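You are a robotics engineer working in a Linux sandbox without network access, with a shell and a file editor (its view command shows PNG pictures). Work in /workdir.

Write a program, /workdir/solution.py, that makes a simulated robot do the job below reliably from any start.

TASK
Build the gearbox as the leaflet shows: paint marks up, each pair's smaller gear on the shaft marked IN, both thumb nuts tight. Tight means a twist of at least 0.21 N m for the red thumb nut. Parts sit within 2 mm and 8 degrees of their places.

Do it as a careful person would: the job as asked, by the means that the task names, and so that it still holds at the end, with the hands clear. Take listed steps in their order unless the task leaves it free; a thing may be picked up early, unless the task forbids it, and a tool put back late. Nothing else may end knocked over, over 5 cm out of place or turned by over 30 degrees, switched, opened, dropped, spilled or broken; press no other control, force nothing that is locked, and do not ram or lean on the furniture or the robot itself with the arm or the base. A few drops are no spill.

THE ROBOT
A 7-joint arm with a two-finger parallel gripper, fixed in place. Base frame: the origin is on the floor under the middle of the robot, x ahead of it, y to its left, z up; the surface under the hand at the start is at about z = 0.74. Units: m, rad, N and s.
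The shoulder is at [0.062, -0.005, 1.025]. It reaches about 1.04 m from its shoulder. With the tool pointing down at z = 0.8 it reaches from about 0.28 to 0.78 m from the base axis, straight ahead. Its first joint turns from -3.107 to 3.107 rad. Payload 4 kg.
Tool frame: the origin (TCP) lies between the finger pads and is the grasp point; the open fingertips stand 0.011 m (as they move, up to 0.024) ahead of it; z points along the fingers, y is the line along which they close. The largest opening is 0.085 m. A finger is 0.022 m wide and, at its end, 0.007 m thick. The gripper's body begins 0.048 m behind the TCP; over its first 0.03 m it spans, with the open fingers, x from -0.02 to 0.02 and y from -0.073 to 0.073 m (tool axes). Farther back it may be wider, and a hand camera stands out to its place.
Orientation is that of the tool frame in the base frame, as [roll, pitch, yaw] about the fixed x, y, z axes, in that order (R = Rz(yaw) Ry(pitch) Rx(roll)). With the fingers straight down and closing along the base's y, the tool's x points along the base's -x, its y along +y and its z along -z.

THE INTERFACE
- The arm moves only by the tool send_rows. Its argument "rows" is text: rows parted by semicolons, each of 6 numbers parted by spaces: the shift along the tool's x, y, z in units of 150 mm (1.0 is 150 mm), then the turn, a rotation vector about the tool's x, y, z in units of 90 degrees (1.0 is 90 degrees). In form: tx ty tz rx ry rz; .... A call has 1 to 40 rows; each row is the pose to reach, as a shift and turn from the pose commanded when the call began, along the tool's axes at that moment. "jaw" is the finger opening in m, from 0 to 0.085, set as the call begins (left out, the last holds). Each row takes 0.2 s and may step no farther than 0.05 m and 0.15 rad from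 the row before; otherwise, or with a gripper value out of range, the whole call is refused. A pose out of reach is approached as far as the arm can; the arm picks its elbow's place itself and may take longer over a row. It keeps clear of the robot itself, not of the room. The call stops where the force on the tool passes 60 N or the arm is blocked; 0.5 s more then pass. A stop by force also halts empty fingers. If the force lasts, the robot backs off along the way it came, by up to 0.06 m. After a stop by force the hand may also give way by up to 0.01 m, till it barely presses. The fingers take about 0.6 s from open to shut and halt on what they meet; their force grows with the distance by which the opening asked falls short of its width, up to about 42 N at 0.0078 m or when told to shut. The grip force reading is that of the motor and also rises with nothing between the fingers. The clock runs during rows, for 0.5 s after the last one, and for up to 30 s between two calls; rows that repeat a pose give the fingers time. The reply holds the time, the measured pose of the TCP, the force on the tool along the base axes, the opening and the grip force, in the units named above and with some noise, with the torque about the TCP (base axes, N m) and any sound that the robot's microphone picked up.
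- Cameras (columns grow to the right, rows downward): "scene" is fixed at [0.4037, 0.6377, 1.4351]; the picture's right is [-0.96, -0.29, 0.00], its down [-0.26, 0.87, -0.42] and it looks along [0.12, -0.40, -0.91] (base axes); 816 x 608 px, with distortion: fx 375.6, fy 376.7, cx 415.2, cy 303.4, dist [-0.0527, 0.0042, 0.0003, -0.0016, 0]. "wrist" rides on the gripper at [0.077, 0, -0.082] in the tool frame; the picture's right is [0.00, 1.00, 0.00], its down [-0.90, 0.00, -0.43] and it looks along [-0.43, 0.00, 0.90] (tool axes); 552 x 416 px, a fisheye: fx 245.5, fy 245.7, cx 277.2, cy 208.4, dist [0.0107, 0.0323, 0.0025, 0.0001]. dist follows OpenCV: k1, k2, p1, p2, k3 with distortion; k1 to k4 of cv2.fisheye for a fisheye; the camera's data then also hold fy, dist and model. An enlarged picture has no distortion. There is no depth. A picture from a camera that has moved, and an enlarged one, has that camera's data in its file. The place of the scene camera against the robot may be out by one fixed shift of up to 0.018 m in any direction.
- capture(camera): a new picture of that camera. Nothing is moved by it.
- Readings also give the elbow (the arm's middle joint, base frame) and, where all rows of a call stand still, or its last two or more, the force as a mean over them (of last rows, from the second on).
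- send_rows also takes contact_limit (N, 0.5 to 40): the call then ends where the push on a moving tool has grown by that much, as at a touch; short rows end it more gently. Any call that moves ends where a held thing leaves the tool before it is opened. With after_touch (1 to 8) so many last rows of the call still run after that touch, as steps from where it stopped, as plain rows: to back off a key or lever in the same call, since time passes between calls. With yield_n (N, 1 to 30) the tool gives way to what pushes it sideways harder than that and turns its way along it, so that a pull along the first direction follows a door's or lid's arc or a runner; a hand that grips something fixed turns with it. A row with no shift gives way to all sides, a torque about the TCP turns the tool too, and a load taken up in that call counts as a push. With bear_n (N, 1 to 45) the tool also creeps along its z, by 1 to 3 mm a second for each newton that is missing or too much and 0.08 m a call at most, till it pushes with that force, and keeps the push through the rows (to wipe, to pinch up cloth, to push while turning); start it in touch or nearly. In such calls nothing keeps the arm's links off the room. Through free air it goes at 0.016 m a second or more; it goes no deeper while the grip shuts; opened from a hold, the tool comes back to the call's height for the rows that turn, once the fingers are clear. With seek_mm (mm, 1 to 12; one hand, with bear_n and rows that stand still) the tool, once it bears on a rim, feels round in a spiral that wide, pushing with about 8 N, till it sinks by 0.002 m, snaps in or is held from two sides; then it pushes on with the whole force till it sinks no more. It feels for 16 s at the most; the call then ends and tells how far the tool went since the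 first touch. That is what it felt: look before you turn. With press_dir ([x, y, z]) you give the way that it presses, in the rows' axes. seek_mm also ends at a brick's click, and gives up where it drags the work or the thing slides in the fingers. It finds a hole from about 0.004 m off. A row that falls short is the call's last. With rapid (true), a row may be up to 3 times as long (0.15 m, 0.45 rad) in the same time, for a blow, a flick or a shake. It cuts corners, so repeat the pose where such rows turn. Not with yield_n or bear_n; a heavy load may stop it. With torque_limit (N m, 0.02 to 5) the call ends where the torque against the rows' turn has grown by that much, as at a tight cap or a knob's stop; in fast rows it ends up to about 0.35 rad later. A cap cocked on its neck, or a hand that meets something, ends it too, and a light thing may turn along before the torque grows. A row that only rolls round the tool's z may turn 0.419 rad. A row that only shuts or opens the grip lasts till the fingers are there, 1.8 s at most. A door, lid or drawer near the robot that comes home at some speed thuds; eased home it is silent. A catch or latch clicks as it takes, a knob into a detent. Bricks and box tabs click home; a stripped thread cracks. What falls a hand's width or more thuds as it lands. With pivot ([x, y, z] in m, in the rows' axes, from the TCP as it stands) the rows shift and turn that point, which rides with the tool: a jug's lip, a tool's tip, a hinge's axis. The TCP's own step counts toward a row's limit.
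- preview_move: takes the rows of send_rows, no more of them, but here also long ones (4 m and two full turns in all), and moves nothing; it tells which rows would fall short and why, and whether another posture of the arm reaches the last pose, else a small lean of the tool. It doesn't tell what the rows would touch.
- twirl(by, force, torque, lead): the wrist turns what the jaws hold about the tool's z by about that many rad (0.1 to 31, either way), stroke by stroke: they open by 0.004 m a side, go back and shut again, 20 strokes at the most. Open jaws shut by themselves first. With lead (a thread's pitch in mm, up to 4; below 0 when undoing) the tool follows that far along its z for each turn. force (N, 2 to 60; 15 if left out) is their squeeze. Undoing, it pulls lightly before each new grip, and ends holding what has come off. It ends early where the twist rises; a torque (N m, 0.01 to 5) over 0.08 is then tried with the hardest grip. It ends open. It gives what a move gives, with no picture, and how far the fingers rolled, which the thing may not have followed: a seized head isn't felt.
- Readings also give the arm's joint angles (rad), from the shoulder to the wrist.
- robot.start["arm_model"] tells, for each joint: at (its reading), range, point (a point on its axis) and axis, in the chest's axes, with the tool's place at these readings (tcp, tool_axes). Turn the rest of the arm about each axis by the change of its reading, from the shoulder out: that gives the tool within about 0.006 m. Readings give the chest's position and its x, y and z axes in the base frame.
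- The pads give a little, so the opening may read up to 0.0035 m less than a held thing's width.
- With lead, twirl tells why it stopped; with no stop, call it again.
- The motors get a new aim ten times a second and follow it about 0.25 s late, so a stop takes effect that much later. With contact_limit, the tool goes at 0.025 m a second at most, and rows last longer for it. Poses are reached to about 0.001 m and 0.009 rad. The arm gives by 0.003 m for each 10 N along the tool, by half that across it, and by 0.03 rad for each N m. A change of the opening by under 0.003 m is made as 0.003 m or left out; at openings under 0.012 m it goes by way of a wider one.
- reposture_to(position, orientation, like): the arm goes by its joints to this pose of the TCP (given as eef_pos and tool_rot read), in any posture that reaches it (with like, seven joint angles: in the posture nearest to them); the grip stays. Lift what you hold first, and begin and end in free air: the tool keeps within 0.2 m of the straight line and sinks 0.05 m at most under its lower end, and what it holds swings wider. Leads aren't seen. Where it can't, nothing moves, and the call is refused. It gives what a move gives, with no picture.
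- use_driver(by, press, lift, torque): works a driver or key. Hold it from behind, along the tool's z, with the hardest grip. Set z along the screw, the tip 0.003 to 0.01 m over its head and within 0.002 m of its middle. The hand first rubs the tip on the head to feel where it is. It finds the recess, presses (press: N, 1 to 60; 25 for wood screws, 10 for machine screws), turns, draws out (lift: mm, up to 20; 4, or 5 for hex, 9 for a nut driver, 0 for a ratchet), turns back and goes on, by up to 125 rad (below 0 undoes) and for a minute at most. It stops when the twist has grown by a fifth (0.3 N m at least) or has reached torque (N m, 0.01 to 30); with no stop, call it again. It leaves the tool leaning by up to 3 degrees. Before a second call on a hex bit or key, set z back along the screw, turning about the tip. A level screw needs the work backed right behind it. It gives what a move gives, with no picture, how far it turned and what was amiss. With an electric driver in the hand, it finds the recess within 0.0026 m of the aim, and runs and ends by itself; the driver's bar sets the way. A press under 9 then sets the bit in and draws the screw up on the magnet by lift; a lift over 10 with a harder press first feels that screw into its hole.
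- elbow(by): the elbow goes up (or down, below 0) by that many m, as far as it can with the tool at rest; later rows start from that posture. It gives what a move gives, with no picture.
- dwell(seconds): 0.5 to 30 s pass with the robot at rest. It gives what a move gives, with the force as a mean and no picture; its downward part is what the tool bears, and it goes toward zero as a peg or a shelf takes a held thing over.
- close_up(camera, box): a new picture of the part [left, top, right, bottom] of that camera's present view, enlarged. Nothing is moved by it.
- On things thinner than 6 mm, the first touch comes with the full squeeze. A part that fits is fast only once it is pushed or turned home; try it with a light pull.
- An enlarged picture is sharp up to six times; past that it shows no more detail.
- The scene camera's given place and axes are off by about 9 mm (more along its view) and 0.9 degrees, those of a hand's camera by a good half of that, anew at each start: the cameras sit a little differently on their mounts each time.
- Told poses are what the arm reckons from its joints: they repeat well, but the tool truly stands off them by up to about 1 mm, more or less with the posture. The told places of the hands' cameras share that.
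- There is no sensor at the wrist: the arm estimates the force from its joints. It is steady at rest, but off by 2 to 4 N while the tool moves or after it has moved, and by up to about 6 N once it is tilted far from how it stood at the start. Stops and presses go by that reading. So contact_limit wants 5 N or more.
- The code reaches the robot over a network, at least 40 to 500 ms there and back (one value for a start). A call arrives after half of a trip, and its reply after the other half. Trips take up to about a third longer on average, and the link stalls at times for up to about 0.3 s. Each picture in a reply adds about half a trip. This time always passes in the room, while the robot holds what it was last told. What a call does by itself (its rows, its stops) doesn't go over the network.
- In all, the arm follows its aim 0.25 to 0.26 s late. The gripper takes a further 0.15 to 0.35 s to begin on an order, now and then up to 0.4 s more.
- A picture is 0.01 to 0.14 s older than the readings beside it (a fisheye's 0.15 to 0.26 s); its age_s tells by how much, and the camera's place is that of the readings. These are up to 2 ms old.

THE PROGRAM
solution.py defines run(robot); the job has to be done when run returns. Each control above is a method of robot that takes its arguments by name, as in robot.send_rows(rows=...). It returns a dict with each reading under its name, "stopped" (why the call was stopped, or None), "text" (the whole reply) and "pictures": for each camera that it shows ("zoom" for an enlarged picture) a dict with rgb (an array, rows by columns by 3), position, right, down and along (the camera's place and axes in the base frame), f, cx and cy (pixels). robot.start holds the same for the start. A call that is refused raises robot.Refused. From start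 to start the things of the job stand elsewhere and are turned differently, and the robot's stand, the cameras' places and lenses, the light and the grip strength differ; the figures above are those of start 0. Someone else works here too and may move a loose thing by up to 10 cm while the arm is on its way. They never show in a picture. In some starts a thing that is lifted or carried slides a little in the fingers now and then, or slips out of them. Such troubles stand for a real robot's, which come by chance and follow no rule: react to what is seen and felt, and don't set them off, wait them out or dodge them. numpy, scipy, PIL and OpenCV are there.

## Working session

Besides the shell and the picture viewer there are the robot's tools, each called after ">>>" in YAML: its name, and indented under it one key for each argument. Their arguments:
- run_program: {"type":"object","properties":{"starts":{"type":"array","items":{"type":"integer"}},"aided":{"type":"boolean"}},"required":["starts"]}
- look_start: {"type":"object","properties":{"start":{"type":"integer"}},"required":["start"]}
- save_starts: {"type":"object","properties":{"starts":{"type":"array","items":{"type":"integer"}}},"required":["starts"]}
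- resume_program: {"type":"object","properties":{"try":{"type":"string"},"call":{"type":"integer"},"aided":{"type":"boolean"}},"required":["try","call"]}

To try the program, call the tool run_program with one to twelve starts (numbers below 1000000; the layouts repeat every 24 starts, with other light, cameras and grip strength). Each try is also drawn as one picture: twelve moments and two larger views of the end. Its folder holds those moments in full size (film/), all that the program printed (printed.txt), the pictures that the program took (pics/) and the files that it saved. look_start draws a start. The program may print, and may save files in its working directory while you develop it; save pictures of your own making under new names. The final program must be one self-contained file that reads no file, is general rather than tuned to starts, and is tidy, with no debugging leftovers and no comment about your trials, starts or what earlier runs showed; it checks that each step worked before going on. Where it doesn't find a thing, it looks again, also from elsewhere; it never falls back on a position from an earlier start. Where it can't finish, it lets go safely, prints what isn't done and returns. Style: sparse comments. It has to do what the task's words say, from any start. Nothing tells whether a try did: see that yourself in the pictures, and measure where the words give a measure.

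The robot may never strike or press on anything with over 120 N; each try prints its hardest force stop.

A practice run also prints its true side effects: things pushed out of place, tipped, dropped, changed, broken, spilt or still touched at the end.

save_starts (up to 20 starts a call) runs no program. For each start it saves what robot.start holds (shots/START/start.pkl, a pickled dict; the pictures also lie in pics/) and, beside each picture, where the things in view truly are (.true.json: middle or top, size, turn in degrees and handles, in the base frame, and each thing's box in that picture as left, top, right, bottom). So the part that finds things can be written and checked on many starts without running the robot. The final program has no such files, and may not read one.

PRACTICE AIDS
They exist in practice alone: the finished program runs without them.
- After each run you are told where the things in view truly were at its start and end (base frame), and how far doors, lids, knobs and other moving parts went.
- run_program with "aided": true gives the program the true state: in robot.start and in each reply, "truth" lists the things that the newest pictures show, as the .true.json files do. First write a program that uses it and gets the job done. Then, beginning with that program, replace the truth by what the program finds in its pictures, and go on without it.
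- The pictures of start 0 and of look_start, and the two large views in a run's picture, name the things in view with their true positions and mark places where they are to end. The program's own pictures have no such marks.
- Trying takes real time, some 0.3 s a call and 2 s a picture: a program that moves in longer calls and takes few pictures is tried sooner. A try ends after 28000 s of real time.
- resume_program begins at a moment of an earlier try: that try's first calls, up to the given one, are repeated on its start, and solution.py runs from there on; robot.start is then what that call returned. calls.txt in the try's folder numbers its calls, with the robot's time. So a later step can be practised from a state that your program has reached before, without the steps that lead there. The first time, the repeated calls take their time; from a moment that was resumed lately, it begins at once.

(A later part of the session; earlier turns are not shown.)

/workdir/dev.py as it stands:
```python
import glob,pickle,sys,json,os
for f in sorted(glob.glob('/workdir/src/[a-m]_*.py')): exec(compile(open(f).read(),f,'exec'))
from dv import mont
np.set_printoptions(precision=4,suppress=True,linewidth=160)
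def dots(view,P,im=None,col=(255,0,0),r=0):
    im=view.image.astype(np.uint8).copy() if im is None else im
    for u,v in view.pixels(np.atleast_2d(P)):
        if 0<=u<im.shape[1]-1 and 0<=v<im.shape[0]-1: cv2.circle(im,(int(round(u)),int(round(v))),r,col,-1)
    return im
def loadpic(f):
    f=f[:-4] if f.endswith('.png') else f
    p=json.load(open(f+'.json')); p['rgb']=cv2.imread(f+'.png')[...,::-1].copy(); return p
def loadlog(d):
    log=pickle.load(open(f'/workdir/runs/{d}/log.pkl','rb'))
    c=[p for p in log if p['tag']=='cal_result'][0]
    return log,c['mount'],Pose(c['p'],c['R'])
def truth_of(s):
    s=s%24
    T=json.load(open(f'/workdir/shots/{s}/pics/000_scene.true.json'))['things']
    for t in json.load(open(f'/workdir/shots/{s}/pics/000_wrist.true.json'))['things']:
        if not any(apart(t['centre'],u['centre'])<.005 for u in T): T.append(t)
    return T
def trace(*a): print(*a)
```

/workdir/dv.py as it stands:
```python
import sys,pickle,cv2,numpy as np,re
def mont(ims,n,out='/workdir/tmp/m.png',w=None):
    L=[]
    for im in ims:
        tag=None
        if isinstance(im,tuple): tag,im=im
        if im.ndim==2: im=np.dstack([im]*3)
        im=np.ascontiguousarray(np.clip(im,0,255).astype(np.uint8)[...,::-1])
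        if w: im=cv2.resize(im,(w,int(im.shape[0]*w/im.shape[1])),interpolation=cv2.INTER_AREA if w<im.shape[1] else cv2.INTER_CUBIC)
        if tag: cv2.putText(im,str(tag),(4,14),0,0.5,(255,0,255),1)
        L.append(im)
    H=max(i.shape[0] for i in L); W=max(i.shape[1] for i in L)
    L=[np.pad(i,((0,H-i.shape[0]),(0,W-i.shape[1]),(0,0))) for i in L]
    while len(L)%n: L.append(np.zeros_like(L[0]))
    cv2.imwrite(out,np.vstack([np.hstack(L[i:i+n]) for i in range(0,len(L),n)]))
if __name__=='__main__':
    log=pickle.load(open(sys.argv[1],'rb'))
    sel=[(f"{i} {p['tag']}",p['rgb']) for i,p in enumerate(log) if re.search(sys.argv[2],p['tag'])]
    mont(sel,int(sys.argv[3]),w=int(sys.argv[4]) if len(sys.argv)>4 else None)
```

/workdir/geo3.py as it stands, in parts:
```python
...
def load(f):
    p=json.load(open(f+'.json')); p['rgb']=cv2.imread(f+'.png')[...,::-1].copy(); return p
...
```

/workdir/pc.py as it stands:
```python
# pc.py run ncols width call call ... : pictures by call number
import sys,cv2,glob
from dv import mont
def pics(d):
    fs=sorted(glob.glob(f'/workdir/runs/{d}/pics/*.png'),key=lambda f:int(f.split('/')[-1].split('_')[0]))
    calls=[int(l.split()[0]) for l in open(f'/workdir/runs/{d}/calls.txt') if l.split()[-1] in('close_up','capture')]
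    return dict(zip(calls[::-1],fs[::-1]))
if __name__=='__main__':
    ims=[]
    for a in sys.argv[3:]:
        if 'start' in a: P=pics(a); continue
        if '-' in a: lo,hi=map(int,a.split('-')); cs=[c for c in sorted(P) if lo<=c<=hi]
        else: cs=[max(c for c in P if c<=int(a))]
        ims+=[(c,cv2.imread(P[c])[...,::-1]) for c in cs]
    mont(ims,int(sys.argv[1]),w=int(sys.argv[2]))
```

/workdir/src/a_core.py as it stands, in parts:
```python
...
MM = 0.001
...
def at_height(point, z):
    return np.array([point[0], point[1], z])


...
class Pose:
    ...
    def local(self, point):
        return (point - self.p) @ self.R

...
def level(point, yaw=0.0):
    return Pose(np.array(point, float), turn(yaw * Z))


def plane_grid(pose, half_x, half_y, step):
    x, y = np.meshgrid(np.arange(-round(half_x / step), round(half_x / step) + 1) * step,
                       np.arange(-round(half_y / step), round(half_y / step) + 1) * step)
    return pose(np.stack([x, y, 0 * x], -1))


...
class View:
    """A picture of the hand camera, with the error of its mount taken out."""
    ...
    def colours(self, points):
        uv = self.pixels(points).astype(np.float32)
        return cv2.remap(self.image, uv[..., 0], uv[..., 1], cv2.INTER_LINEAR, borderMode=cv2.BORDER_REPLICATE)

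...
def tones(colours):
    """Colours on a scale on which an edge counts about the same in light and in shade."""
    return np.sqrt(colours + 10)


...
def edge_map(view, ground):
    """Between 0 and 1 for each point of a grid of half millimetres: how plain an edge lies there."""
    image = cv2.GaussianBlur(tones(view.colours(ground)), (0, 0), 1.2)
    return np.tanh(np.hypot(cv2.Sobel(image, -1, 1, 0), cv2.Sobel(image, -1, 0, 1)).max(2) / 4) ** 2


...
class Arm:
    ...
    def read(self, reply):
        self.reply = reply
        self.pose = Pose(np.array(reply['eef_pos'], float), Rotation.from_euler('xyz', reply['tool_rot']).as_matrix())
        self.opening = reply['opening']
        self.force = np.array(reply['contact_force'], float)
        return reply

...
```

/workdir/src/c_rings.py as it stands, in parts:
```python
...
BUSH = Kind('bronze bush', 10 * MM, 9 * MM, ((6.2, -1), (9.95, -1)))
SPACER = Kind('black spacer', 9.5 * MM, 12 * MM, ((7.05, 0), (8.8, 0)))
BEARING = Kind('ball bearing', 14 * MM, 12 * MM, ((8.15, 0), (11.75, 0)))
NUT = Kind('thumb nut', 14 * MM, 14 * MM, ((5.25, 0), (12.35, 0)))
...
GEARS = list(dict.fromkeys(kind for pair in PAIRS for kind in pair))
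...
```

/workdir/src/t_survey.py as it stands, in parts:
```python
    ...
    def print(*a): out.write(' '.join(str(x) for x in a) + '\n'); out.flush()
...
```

View /workdir/tmp/m.png

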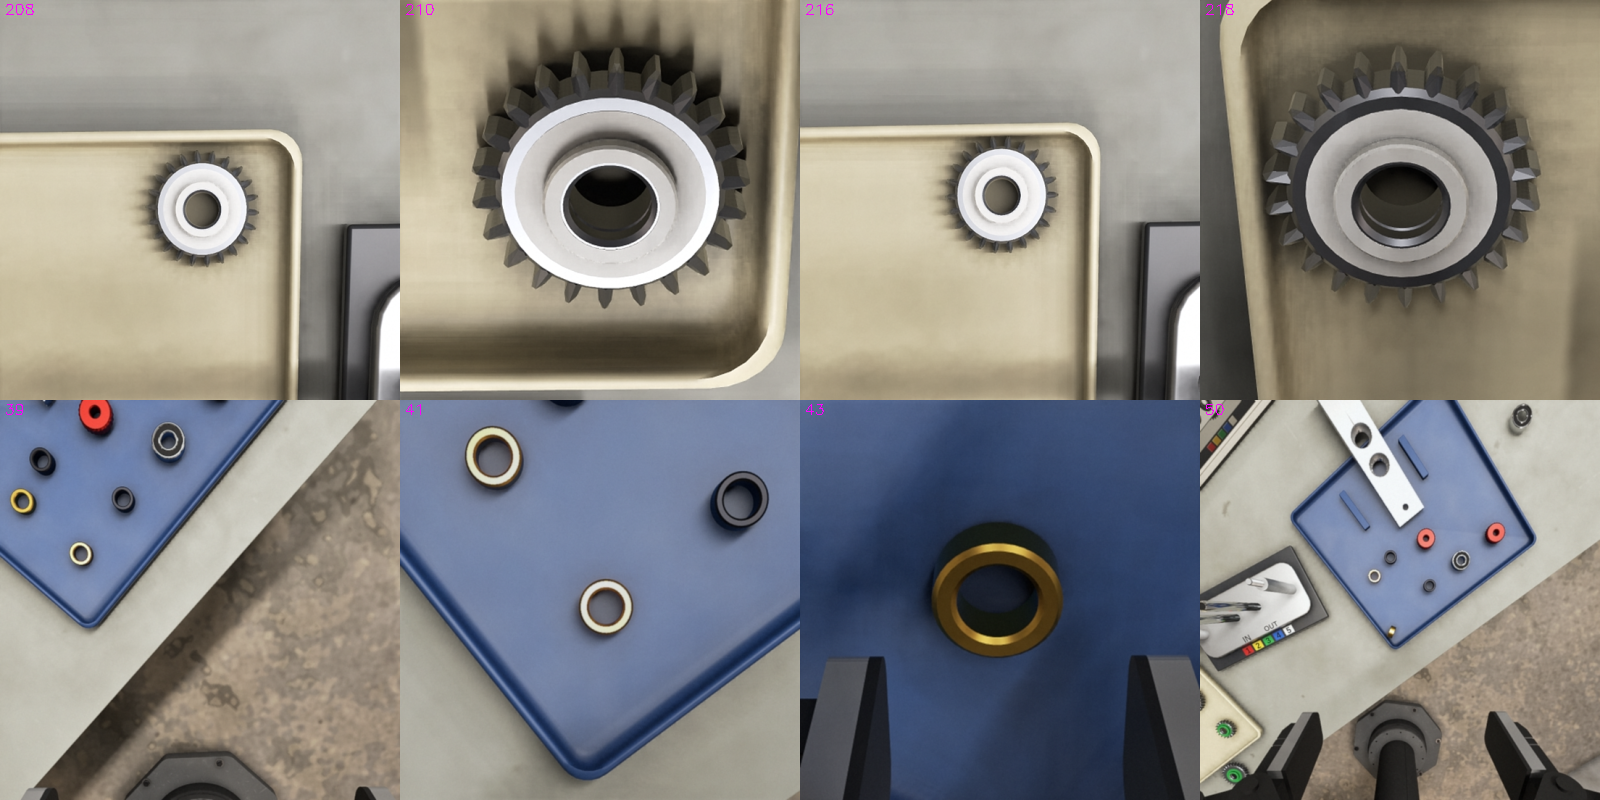

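```bash
cd /workdir; tail -42 runs/017_start5/out.txt | cut -c1-260; python3 - <<'E'
from dev import *
p=json.load(open('start0/pics/000_scene.json'))
K=np.array([[p['f'],0,p['cx']],[0,p['fy'],p['cy']],[0,0,1]]); D=np.array(p['dist'])
A=np.array([p['right'],p['down'],p['along']]).T; O=np.array(p['position'])
def ray(u,v):
    q=cv2.undistortPoints(np.float32([[[u,v]]]),K,D)[0,0]; return A@np.r_[q,1]
def hit(u,v,z):
    r=ray(u,v); return O+r*(z-O[2])/r[2]
T=level([.544,.297,.74],math.radians(-45))
print('foot',T.local(hit(352,396,.74)),T.local(hit(272,222,.74)))
for z in (.95,.98,1.006,1.03): print(z,T.local(hit(198,411,z)),T.local(hit(122,165,z)))
print('table',[T.local(hit(*q,.74)) for q in ((373,83),(681,494),(80,183))])
print('cream',[T.local(hit(*q,.754)) for q in ((497,297),(597,437),(468,514),(385,352))])
print('blue',[T.local(hit(*q,.754)) for q in ((383,122),(280,158),(322,243))])
E
```

```text
[409]  lowered [-0.   0.3  7.3] [0.1 0.2 6.8] stopped in row 6: the force on the tool changed by as much as was asked; the commanded pose now lies on the row's line, as far along as the tool got [-0.3 -2.5 -0.9]
[412]  seat thumb nut [-0.3 -0.3  7.5] 0.6329
[415]  twirl None 14.14 [ 0.1  0.3 -2.3] -1.468
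[418]  seat thumb nut [-0.  -0.6  5. ] 0.6591
[421]  twirl None 14.14 [ 0.6  0.4 -2.8] -1.453
[424]  seat thumb nut [-0.3 -0.3  2.5] 0.602
[427] STOP twirl the twist at the wrist rose to the torque asked for
[427]  twirl the twist at the wrist rose to the torque asked for 9.669 [ 0.7289 -0.2845 -0.2606] 0.342
[438]  twists [-0.1  -0.12 -0.12 -0.09 -0.05  0.01 -0.01 -0.01]
[448]  twists [-0.04 -0.01 -0.04 -0.19 -0.29 -0.06  0.18  0.29  0.31]
[449]  twist 0.07357 -0.045
[451]  seat thumb nut [-0.0482 -0.5636  0.5   ] 0.561
[454] STOP twirl the twist at the wrist rose to the torque asked for
[454]  twirl the twist at the wrist rose to the torque asked for 0.367 [ 0.3289 -0.1845 -0.3606] -0.461
[465]  twists [-0.04 -0.07 -0.22 -0.15 -0.21 -0.1  -0.09 -0.16]
[475]  twists [-0.13 -0.17 -0.13 -0.16 -0.15 -0.18 -0.16  0.06  0.14]
[476]  twist 0.07214 -0.155
[478]  seat thumb nut [ 0.2577 -0.3059  1.    ] 0.579
[481] STOP twirl the twist at the wrist rose to the torque asked for
[481]  twirl the twist at the wrist rose to the torque asked for 0.367 [0.4289 0.0155 0.6394] -0.499
[492]  twists [-0.12 -0.12 -0.18 -0.07 -0.12 -0.07 -0.09 -0.14]
[502]  twists [-0.08 -0.05 -0.18 -0.15 -0.21 -0.2  -0.22 -0.13  0.14]
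[503]  twist -0.02405 -0.1117
[505]  seat thumb nut [-0.0482 -0.5636  0.    ] 0.5804
[508] STOP twirl the twist at the wrist rose to the torque asked for
[508]  twirl the twist at the wrist rose to the torque asked for 0.663 [-0.3711  0.6155  0.5394] 0.237
[519]  twists [-0.14 -0.16 -0.08 -0.14 -0.16 -0.04 -0.03 -0.06]
[529]  twists [ 0.1   0.02 -0.01 -0.11 -0.13 -0.16 -0.24 -0.15  0.12]
[530]  twist -0.01214 -0.085
[532]  seat thumb nut [-0.0482 -0.5636  0.    ] 0.6012
[535] STOP twirl the twist at the wrist rose to the torque asked for
[535]  twirl the twist at the wrist rose to the torque asked for 0.681 [ 0.7289 -0.4845 -0.1606] 0.234
[546]  twists [-0.07 -0.14 -0.15 -0.16 -0.11 -0.14 -0.09 -0.13]
[556]  twists [-0.07 -0.07 -0.1  -0.18 -0.15 -0.22 -0.19 -0.21 -0.02]
[557]  twist -0.02286 -0.13
[559]  seat thumb nut [-0.0482 -0.5636  0.    ] 0.5852
[562] STOP twirl the twist at the wrist rose to the torque asked for
[562]  twirl the twist at the wrist rose to the torque asked for 0.663 [-0.5711  0.4155  0.5394] 0.233
[573]  twists [-0.16 -0.25 -0.25  0.01  0.01 -0.02 -0.21 -0.13]
[583]  twists [ 0.02 -0.03 -0.1  -0.05 -0.2  -0.23 -0.12 -0.12  0.12]
[584]  twist -0.001667 -0.09833
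[584] TROUBLE a thumb nut is not tight
foot [-0.1674  0.1806  0.    ] [0.2772 0.1817 0.    ]
0.95 [-0.1449  0.3519  0.21  ] [0.3454 0.3694 0.21  ]
0.98 [-0.1569  0.3389  0.24  ] [0.303  0.3553 0.24  ]
1.006 [-0.1674  0.3276  0.266 ] [0.2663 0.3431 0.266 ]
1.03 [-0.1771  0.3172  0.29  ] [0.2323 0.3319 0.29  ]
table [array([ 0.6103, -0.2318,  0.    ]), array([-0.5887, -0.2423,  0.    ]), array([0.6359, 0.5763, 0.    ])]
cream [array([-0.1289, -0.1592,  0.014 ]), array([-0.4395, -0.1659,  0.014 ]), array([-0.4318,  0.094 ,  0.014 ]), array([-0.1251,  0.0909,  0.014 ])]
blue [array([ 0.4343, -0.179 ,  0.014 ]), array([0.4421, 0.1006, 0.014 ]), array([0.1586, 0.103 , 0.014 ])]
```

```bash
cd /workdir
cat >> dev.py <<'E'
import re
from pc import pics as _pics
def nums(s): return np.array([float(x) for x in re.findall(r'-?\d+\.?\d*(?:e-?\d+)?',s)])
class Run:
    def __init__(s,d):
        s.d=d; s.P=_pics(d); s.lines=open(f'/workdir/runs/{d}/out.txt').read().split('\n')
        m=[l for l in s.lines if '] mount' in l][-1]; v=nums(m.split('mount')[1]); s.mount=v[:6]; s.box=level(v[6:9],math.radians(v[9]))
    def view(s,c): return View(loadpic(s.P[max(k for k in s.P if k<=c)]),s.mount)
    def grasps(s):
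        K={k.name:k for k in GEARS+[BUSH,SPACER,BEARING,NUT]}
        for l in s.lines:
            m=re.match(r'\[(\d+)\] grasp ([a-z ]+) \[(.*?)\]',l)
            if m: yield int(m[1]),K[m[2]],nums(m[3])
E
cat > d5.py <<'E'
from dev import *
def line_map(view, ground):
    image = cv2.GaussianBlur(tones(view.colours(ground)), (0, 0), 1.0)
    gx, gy = cv2.Sobel(image, -1, 1, 0)/8, cv2.Sobel(image, -1, 0, 1)/8
    best = 0
    for a in np.arange(0, math.pi, math.pi / 36):
        k = np.zeros((61, 61), np.float32)
        d = np.array([-math.sin(a), math.cos(a)])
        for t in np.arange(-20, 21): k[30 + round(t * d[1]), 30 + round(t * d[0])] = 1
        best = np.maximum(best, np.linalg.norm(cv2.filter2D(gx * math.cos(a) + gy * math.sin(a), -1, k / k.sum()), axis=2))
    return best
ims=[]
for d in ('017_start1','017_start2','017_start5'):
    r=Run(d)
    for c,k,p in r.grasps():
        v=r.view(c); g=plane_grid(level(at_height(p,.754)),.06,.06,MM/2)
        e=edge_map(v,g); rr=np.linalg.norm((g-p)[...,:2],axis=2)
        if e[(rr>k.radius+.004)&(rr<k.radius+.018)].mean()<.04: continue
        L=line_map(v,g)
        ims+=[(c,v.colours(g)),e*255,L*400]
print(len(ims)//3)
mont(ims[:54],9,w=200)
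E
python3 d5.py
```

```text
22
```

View /workdir/tmp/m.png

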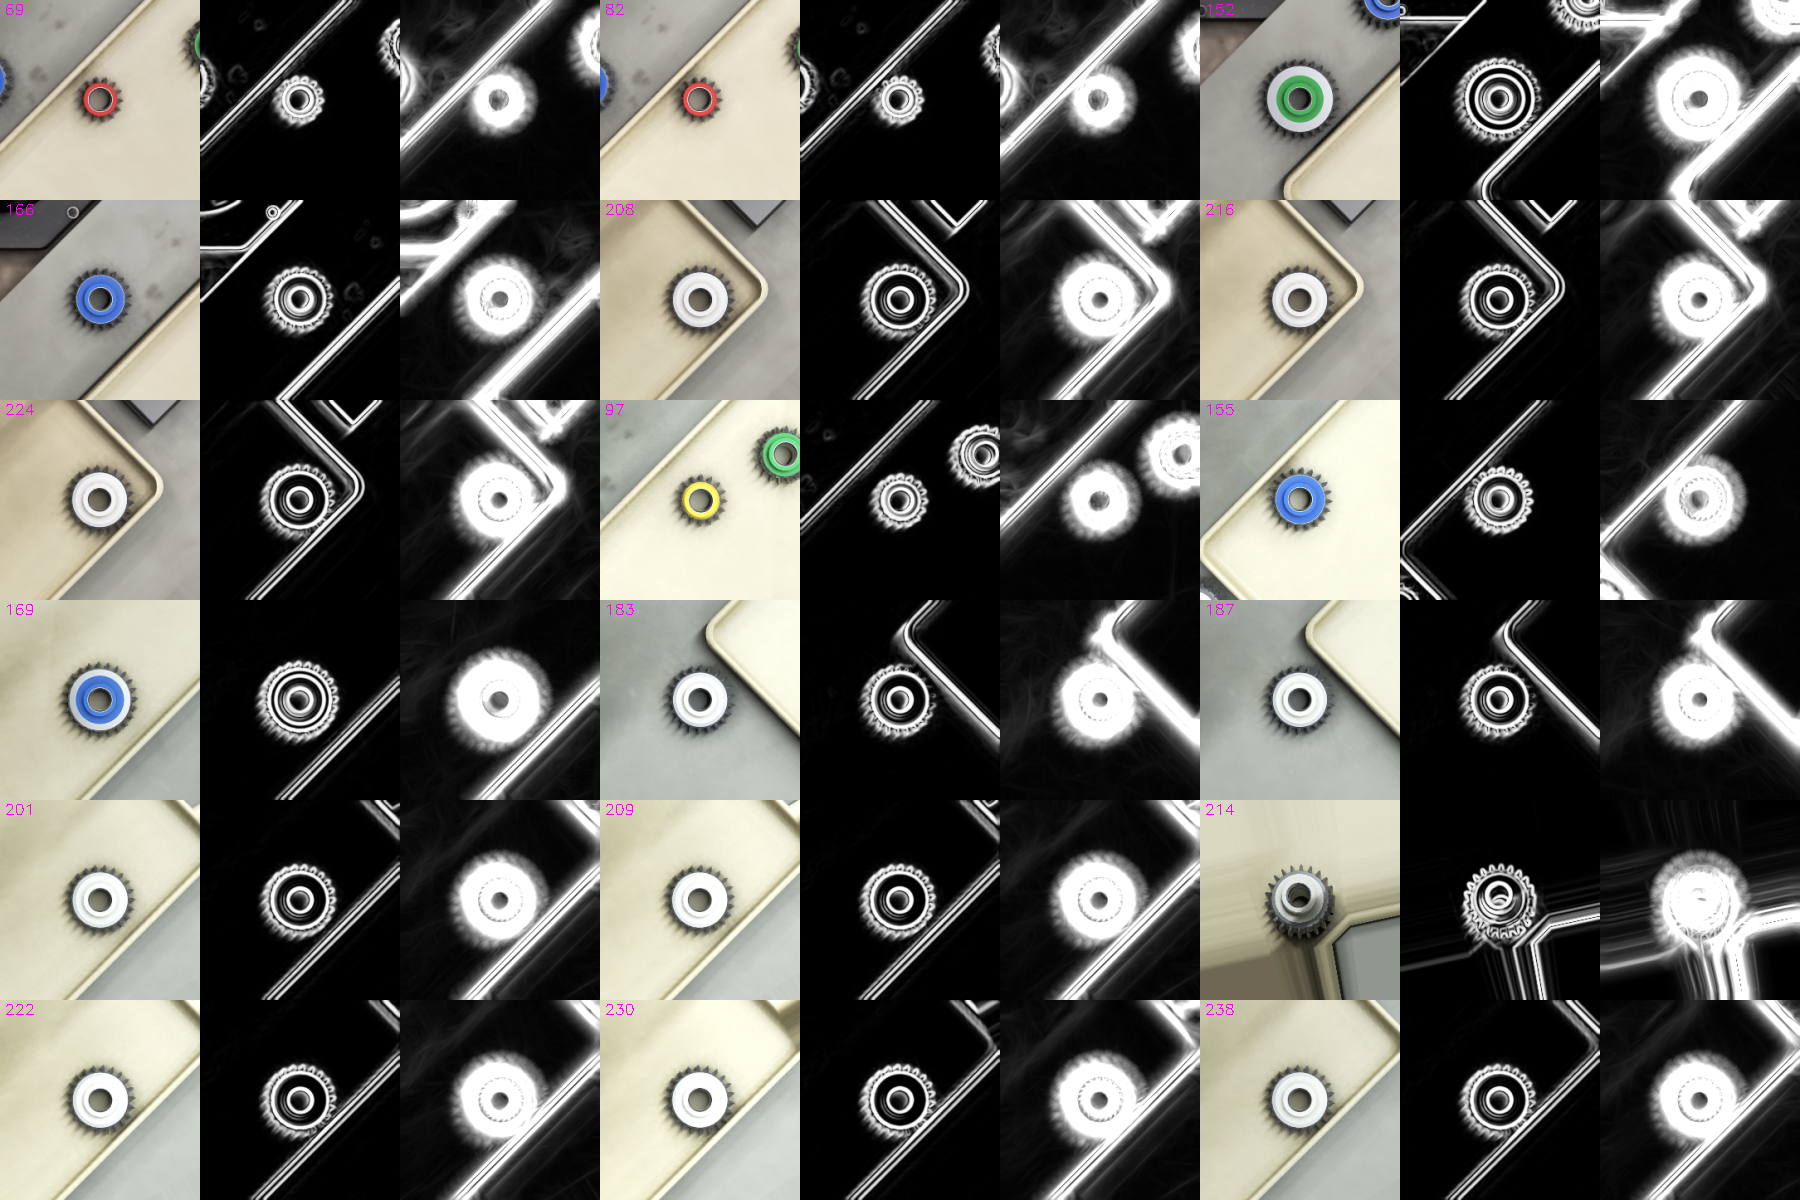

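```bash
cd /workdir; python3 - <<'E'
from dev import *
import collections
K={k.name:k for k in GEARS+[BUSH,SPACER,BEARING,NUT]}
D=collections.defaultdict(list); Dz=[];S=collections.defaultdict(list)
for f in sorted(glob.glob('runs/01*/out.txt')):
    for l in open(f):
        m=re.match(r'\[(\d+)\] grasp ([a-z ]+) \[',l)
        if m: k=K[m[2]]
        if 'plate grasp' in l: k=None
        if '  shut' in l and k: D[k.name].append(round((nums(l.split('shut')[1])[0]-2*k.radius)*1000,1))
        if '  down' in l: Dz.append(nums(l.split('down')[1])[2].round(1))
        m=re.match(r'\[(\d+)\]  seat ([a-z ]+) \[(.*)',l)
        if m: v=nums(m[3]); S[m[2]].append((v[2],round(v[3],2)))
for k in D: print(k,D[k])
print(sorted(map(float,Dz))[::4],sorted(map(float,Dz))[-8:])
for k in S: print(k,[tuple(map(float,x)) for x in S[k]][:9])
E
grep -h "plate\|above\|refit\|carried\|rods" runs/017_start5/out.txt runs/013_start0/out.txt | cut -c1-220; grep -h -A1 " above" runs/017_start5/out.txt runs/013_start0/out.txt | cut -c1-200
```

```text
bronze bush [np.float64(0.1), np.float64(-0.5), np.float64(-0.8), np.float64(-1.5), np.float64(-0.4), np.float64(0.0), np.float64(-0.4), np.float64(-0.4), np.float64(-0.8), np.float64(-0.5)]
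small red gear [np.float64(-0.9), np.float64(-0.7), np.float64(-0.7), np.float64(-1.2), np.float64(-1.3)]
large red gear [np.float64(-0.9), np.float64(-0.9), np.float64(-0.8), np.float64(-0.8)]
small yellow gear [np.float64(-0.8), np.float64(-0.7), np.float64(-0.8), np.float64(-0.9)]
large yellow gear [np.float64(-0.7), np.float64(-0.7), np.float64(-0.4), np.float64(-0.8)]
small green gear [np.float64(-0.7), np.float64(-0.9), np.float64(-0.8), np.float64(-0.8)]
large green gear [np.float64(-0.8), np.float64(-0.7), np.float64(-0.7), np.float64(-0.9)]
small blue gear [np.float64(-0.9), np.float64(-0.9), np.float64(-0.9), np.float64(-0.9)]
large blue gear [np.float64(-0.9), np.float64(-0.8), np.float64(-0.8), np.float64(-0.8)]
white gear [np.float64(-0.7), np.float64(-0.7), np.float64(-0.3), np.float64(-24.0), np.float64(3.1), np.float64(2.8), np.float64(-0.8), np.float64(-23.6), np.float64(-24.0), np.float64(-43.2), np.float64(3.6), np.float64(3.2), np.float64(3.2), np.float64(-0.4), np.float64(-0.7)]
black spacer [np.float64(-0.1), np.float64(-0.1), np.float64(-0.3), np.float64(-1.5)]
ball bearing [np.float64(-0.7), np.float64(-0.7), np.float64(-0.5), np.float64(0.0)]
thumb nut [np.float64(-0.4), np.float64(0.0), np.float64(-0.8)]
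[-1.0, -0.7, -0.7, -0.5, -0.5, -0.4, -0.4, -0.3, -0.2, -0.1, -0.1, -0.0, 0.0, 0.1, 0.1, 0.2, 0.3, 4.4] [0.3, 0.5, 0.7, 2.5, 4.4, 4.6, 4.7, 5.0]
bronze bush [(1.0, 0.81), (0.5, 0.77), (1.5, 0.77), (1.0, 0.76), (-1.5, 0.84), (1.5, 0.73), (2.5, 0.76)]
small red gear [(0.5, 0.9), (0.5, 0.94), (-0.0, 0.95)]
large red gear [(1.5, 0.83), (-1.0, 0.85), (-0.0, 0.86)]
small yellow gear [(-0.0, 0.84), (-2.0, 0.85), (0.5, 0.8)]
large yellow gear [(1.5, 0.86), (1.5, 0.87), (-0.0, 0.86)]
small green gear [(-0.5, 0.79), (0.0, 0.81), (1.0, 0.8)]
large green gear [(1.5, 0.84), (1.0, 0.84), (1.0, 0.84)]
small blue gear [(-2.0, 0.78), (-2.5, 0.84), (-1.5, 0.81)]
large blue gear [(1.5, 0.86), (2.0, 0.87), (1.0, 0.87)]
white gear [(-1.5, 0.81), (0.5, 0.78), (-1.5, 0.83), (0.0, 0.83)]
black spacer [(0.5, 0.63), (2.0, 0.67)]
ball bearing [(-1.0, 0.93), (-2.0, 0.9)]
thumb nut [(7.5, 0.65), (5.5, 0.62), (1.5, 0.62), (1.0, 0.52), (0.5, 0.67), (1.0, 0.54), (7.5, 0.63), (5.0, 0.66), (2.5, 0.6)]
[39] plate [0.8056 0.1472 0.764 ] 0.9772
[243] plate [0.8056 0.1478 0.7657] [-0.003  -0.0015 -0.    ] -45.15 0.9777 0.9515
[243] plate grasp 0.4708 0 0.35 -1.11e-16
[245]  refit [0.8058 0.1484 0.7661] 0.7653
[249]  carried 0.044 None [ 1.  -1.  -3.2]
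[250]  held [-0.1648  0.0971  0.5649] [-0.0001  0.0008  0.0018] 0.65 0.75 rods [-0.3915  0.6178  0.    ] -0.0001452 0.4408
[251]  above [-0.7  0.  29.9] [0.0002 0.0018 0.0004] [-0.7 -0.6 -3.6]
[255]  plate seat [0.6398 0.3726 0.5531] [-0.0111 -0.0051  0.0014] 0.9184
[14] plate [0.7748 0.1289 0.7648] [ 0.0013  0.0002 -0.    ] -44.31 0.9863 0.9592
[14] plate grasp 1.144 0 0.1 -1.11e-16
[16]  refit [0.7753 0.1298 0.7661] 0.75
[20]  carried 0.044 None [-0.5  0.5 -2.2]
[21]  held [ 0.0522 -0.0551  1.0193] [-0.0012 -0.0045 -0.0011] 0.6079 0.75 rods [-0.1052  0.4443  0.    ] -0.000335 0.5855
[22]  above [-0.6 -0.6 29.1] [-0.0006 -0.0005  0.0014] [-0.7 -0.4 -2.1]
[26]  plate seat [-0.3675 -0.8165  0.5952] [-0.0031 -0.0035  0.0016] 0.75
[34]  carried 0.0273 None
[36]  above [ 0.1  0.3 15.6] 0.001024 [ 0.2  1.4 -1.6]
[48]  carried 0.0273 None
[50]  above [ 0.2  0.3 15.9] 0.003909 [ 0.3  1.2 -0.8]
[251]  above [-0.7  0.  29.9] [0.0002 0.0018 0.0004] [-0.7 -0.6 -3.6]
[252]  lowered [0.0813 0.6581 0.7948] [ 0.0013 -0.0003  0.0018] None [-0.1 -2.9  1.6]
--
[22]  above [-0.6 -0.6 29.1] [-0.0006 -0.0005  0.0014] [-0.7 -0.4 -2.1]
[23]  lowered [-0.0712  0.0586  0.312 ] [-0.0006 -0.0005  0.0014] None [-2.4  0.9  3.8]
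--
[36]  above [ 0.1  0.3 15.6] 0.001024 [ 0.2  1.4 -1.6]
[37]  lowered [ 0.4106  0.2695 -1.2496] [ 0.3826  0.2556 -0.2503] None [1.4 2.9 0. ]
--
[50]  above [ 0.2  0.3 15.9] 0.003909 [ 0.3  1.2 -0.8]
[51]  lowered [ 0.8804 -0.0462 -1.4065] [ 0.8756 -0.0942 -0.4024] None [ 1.1  1.4 -1.3]
```

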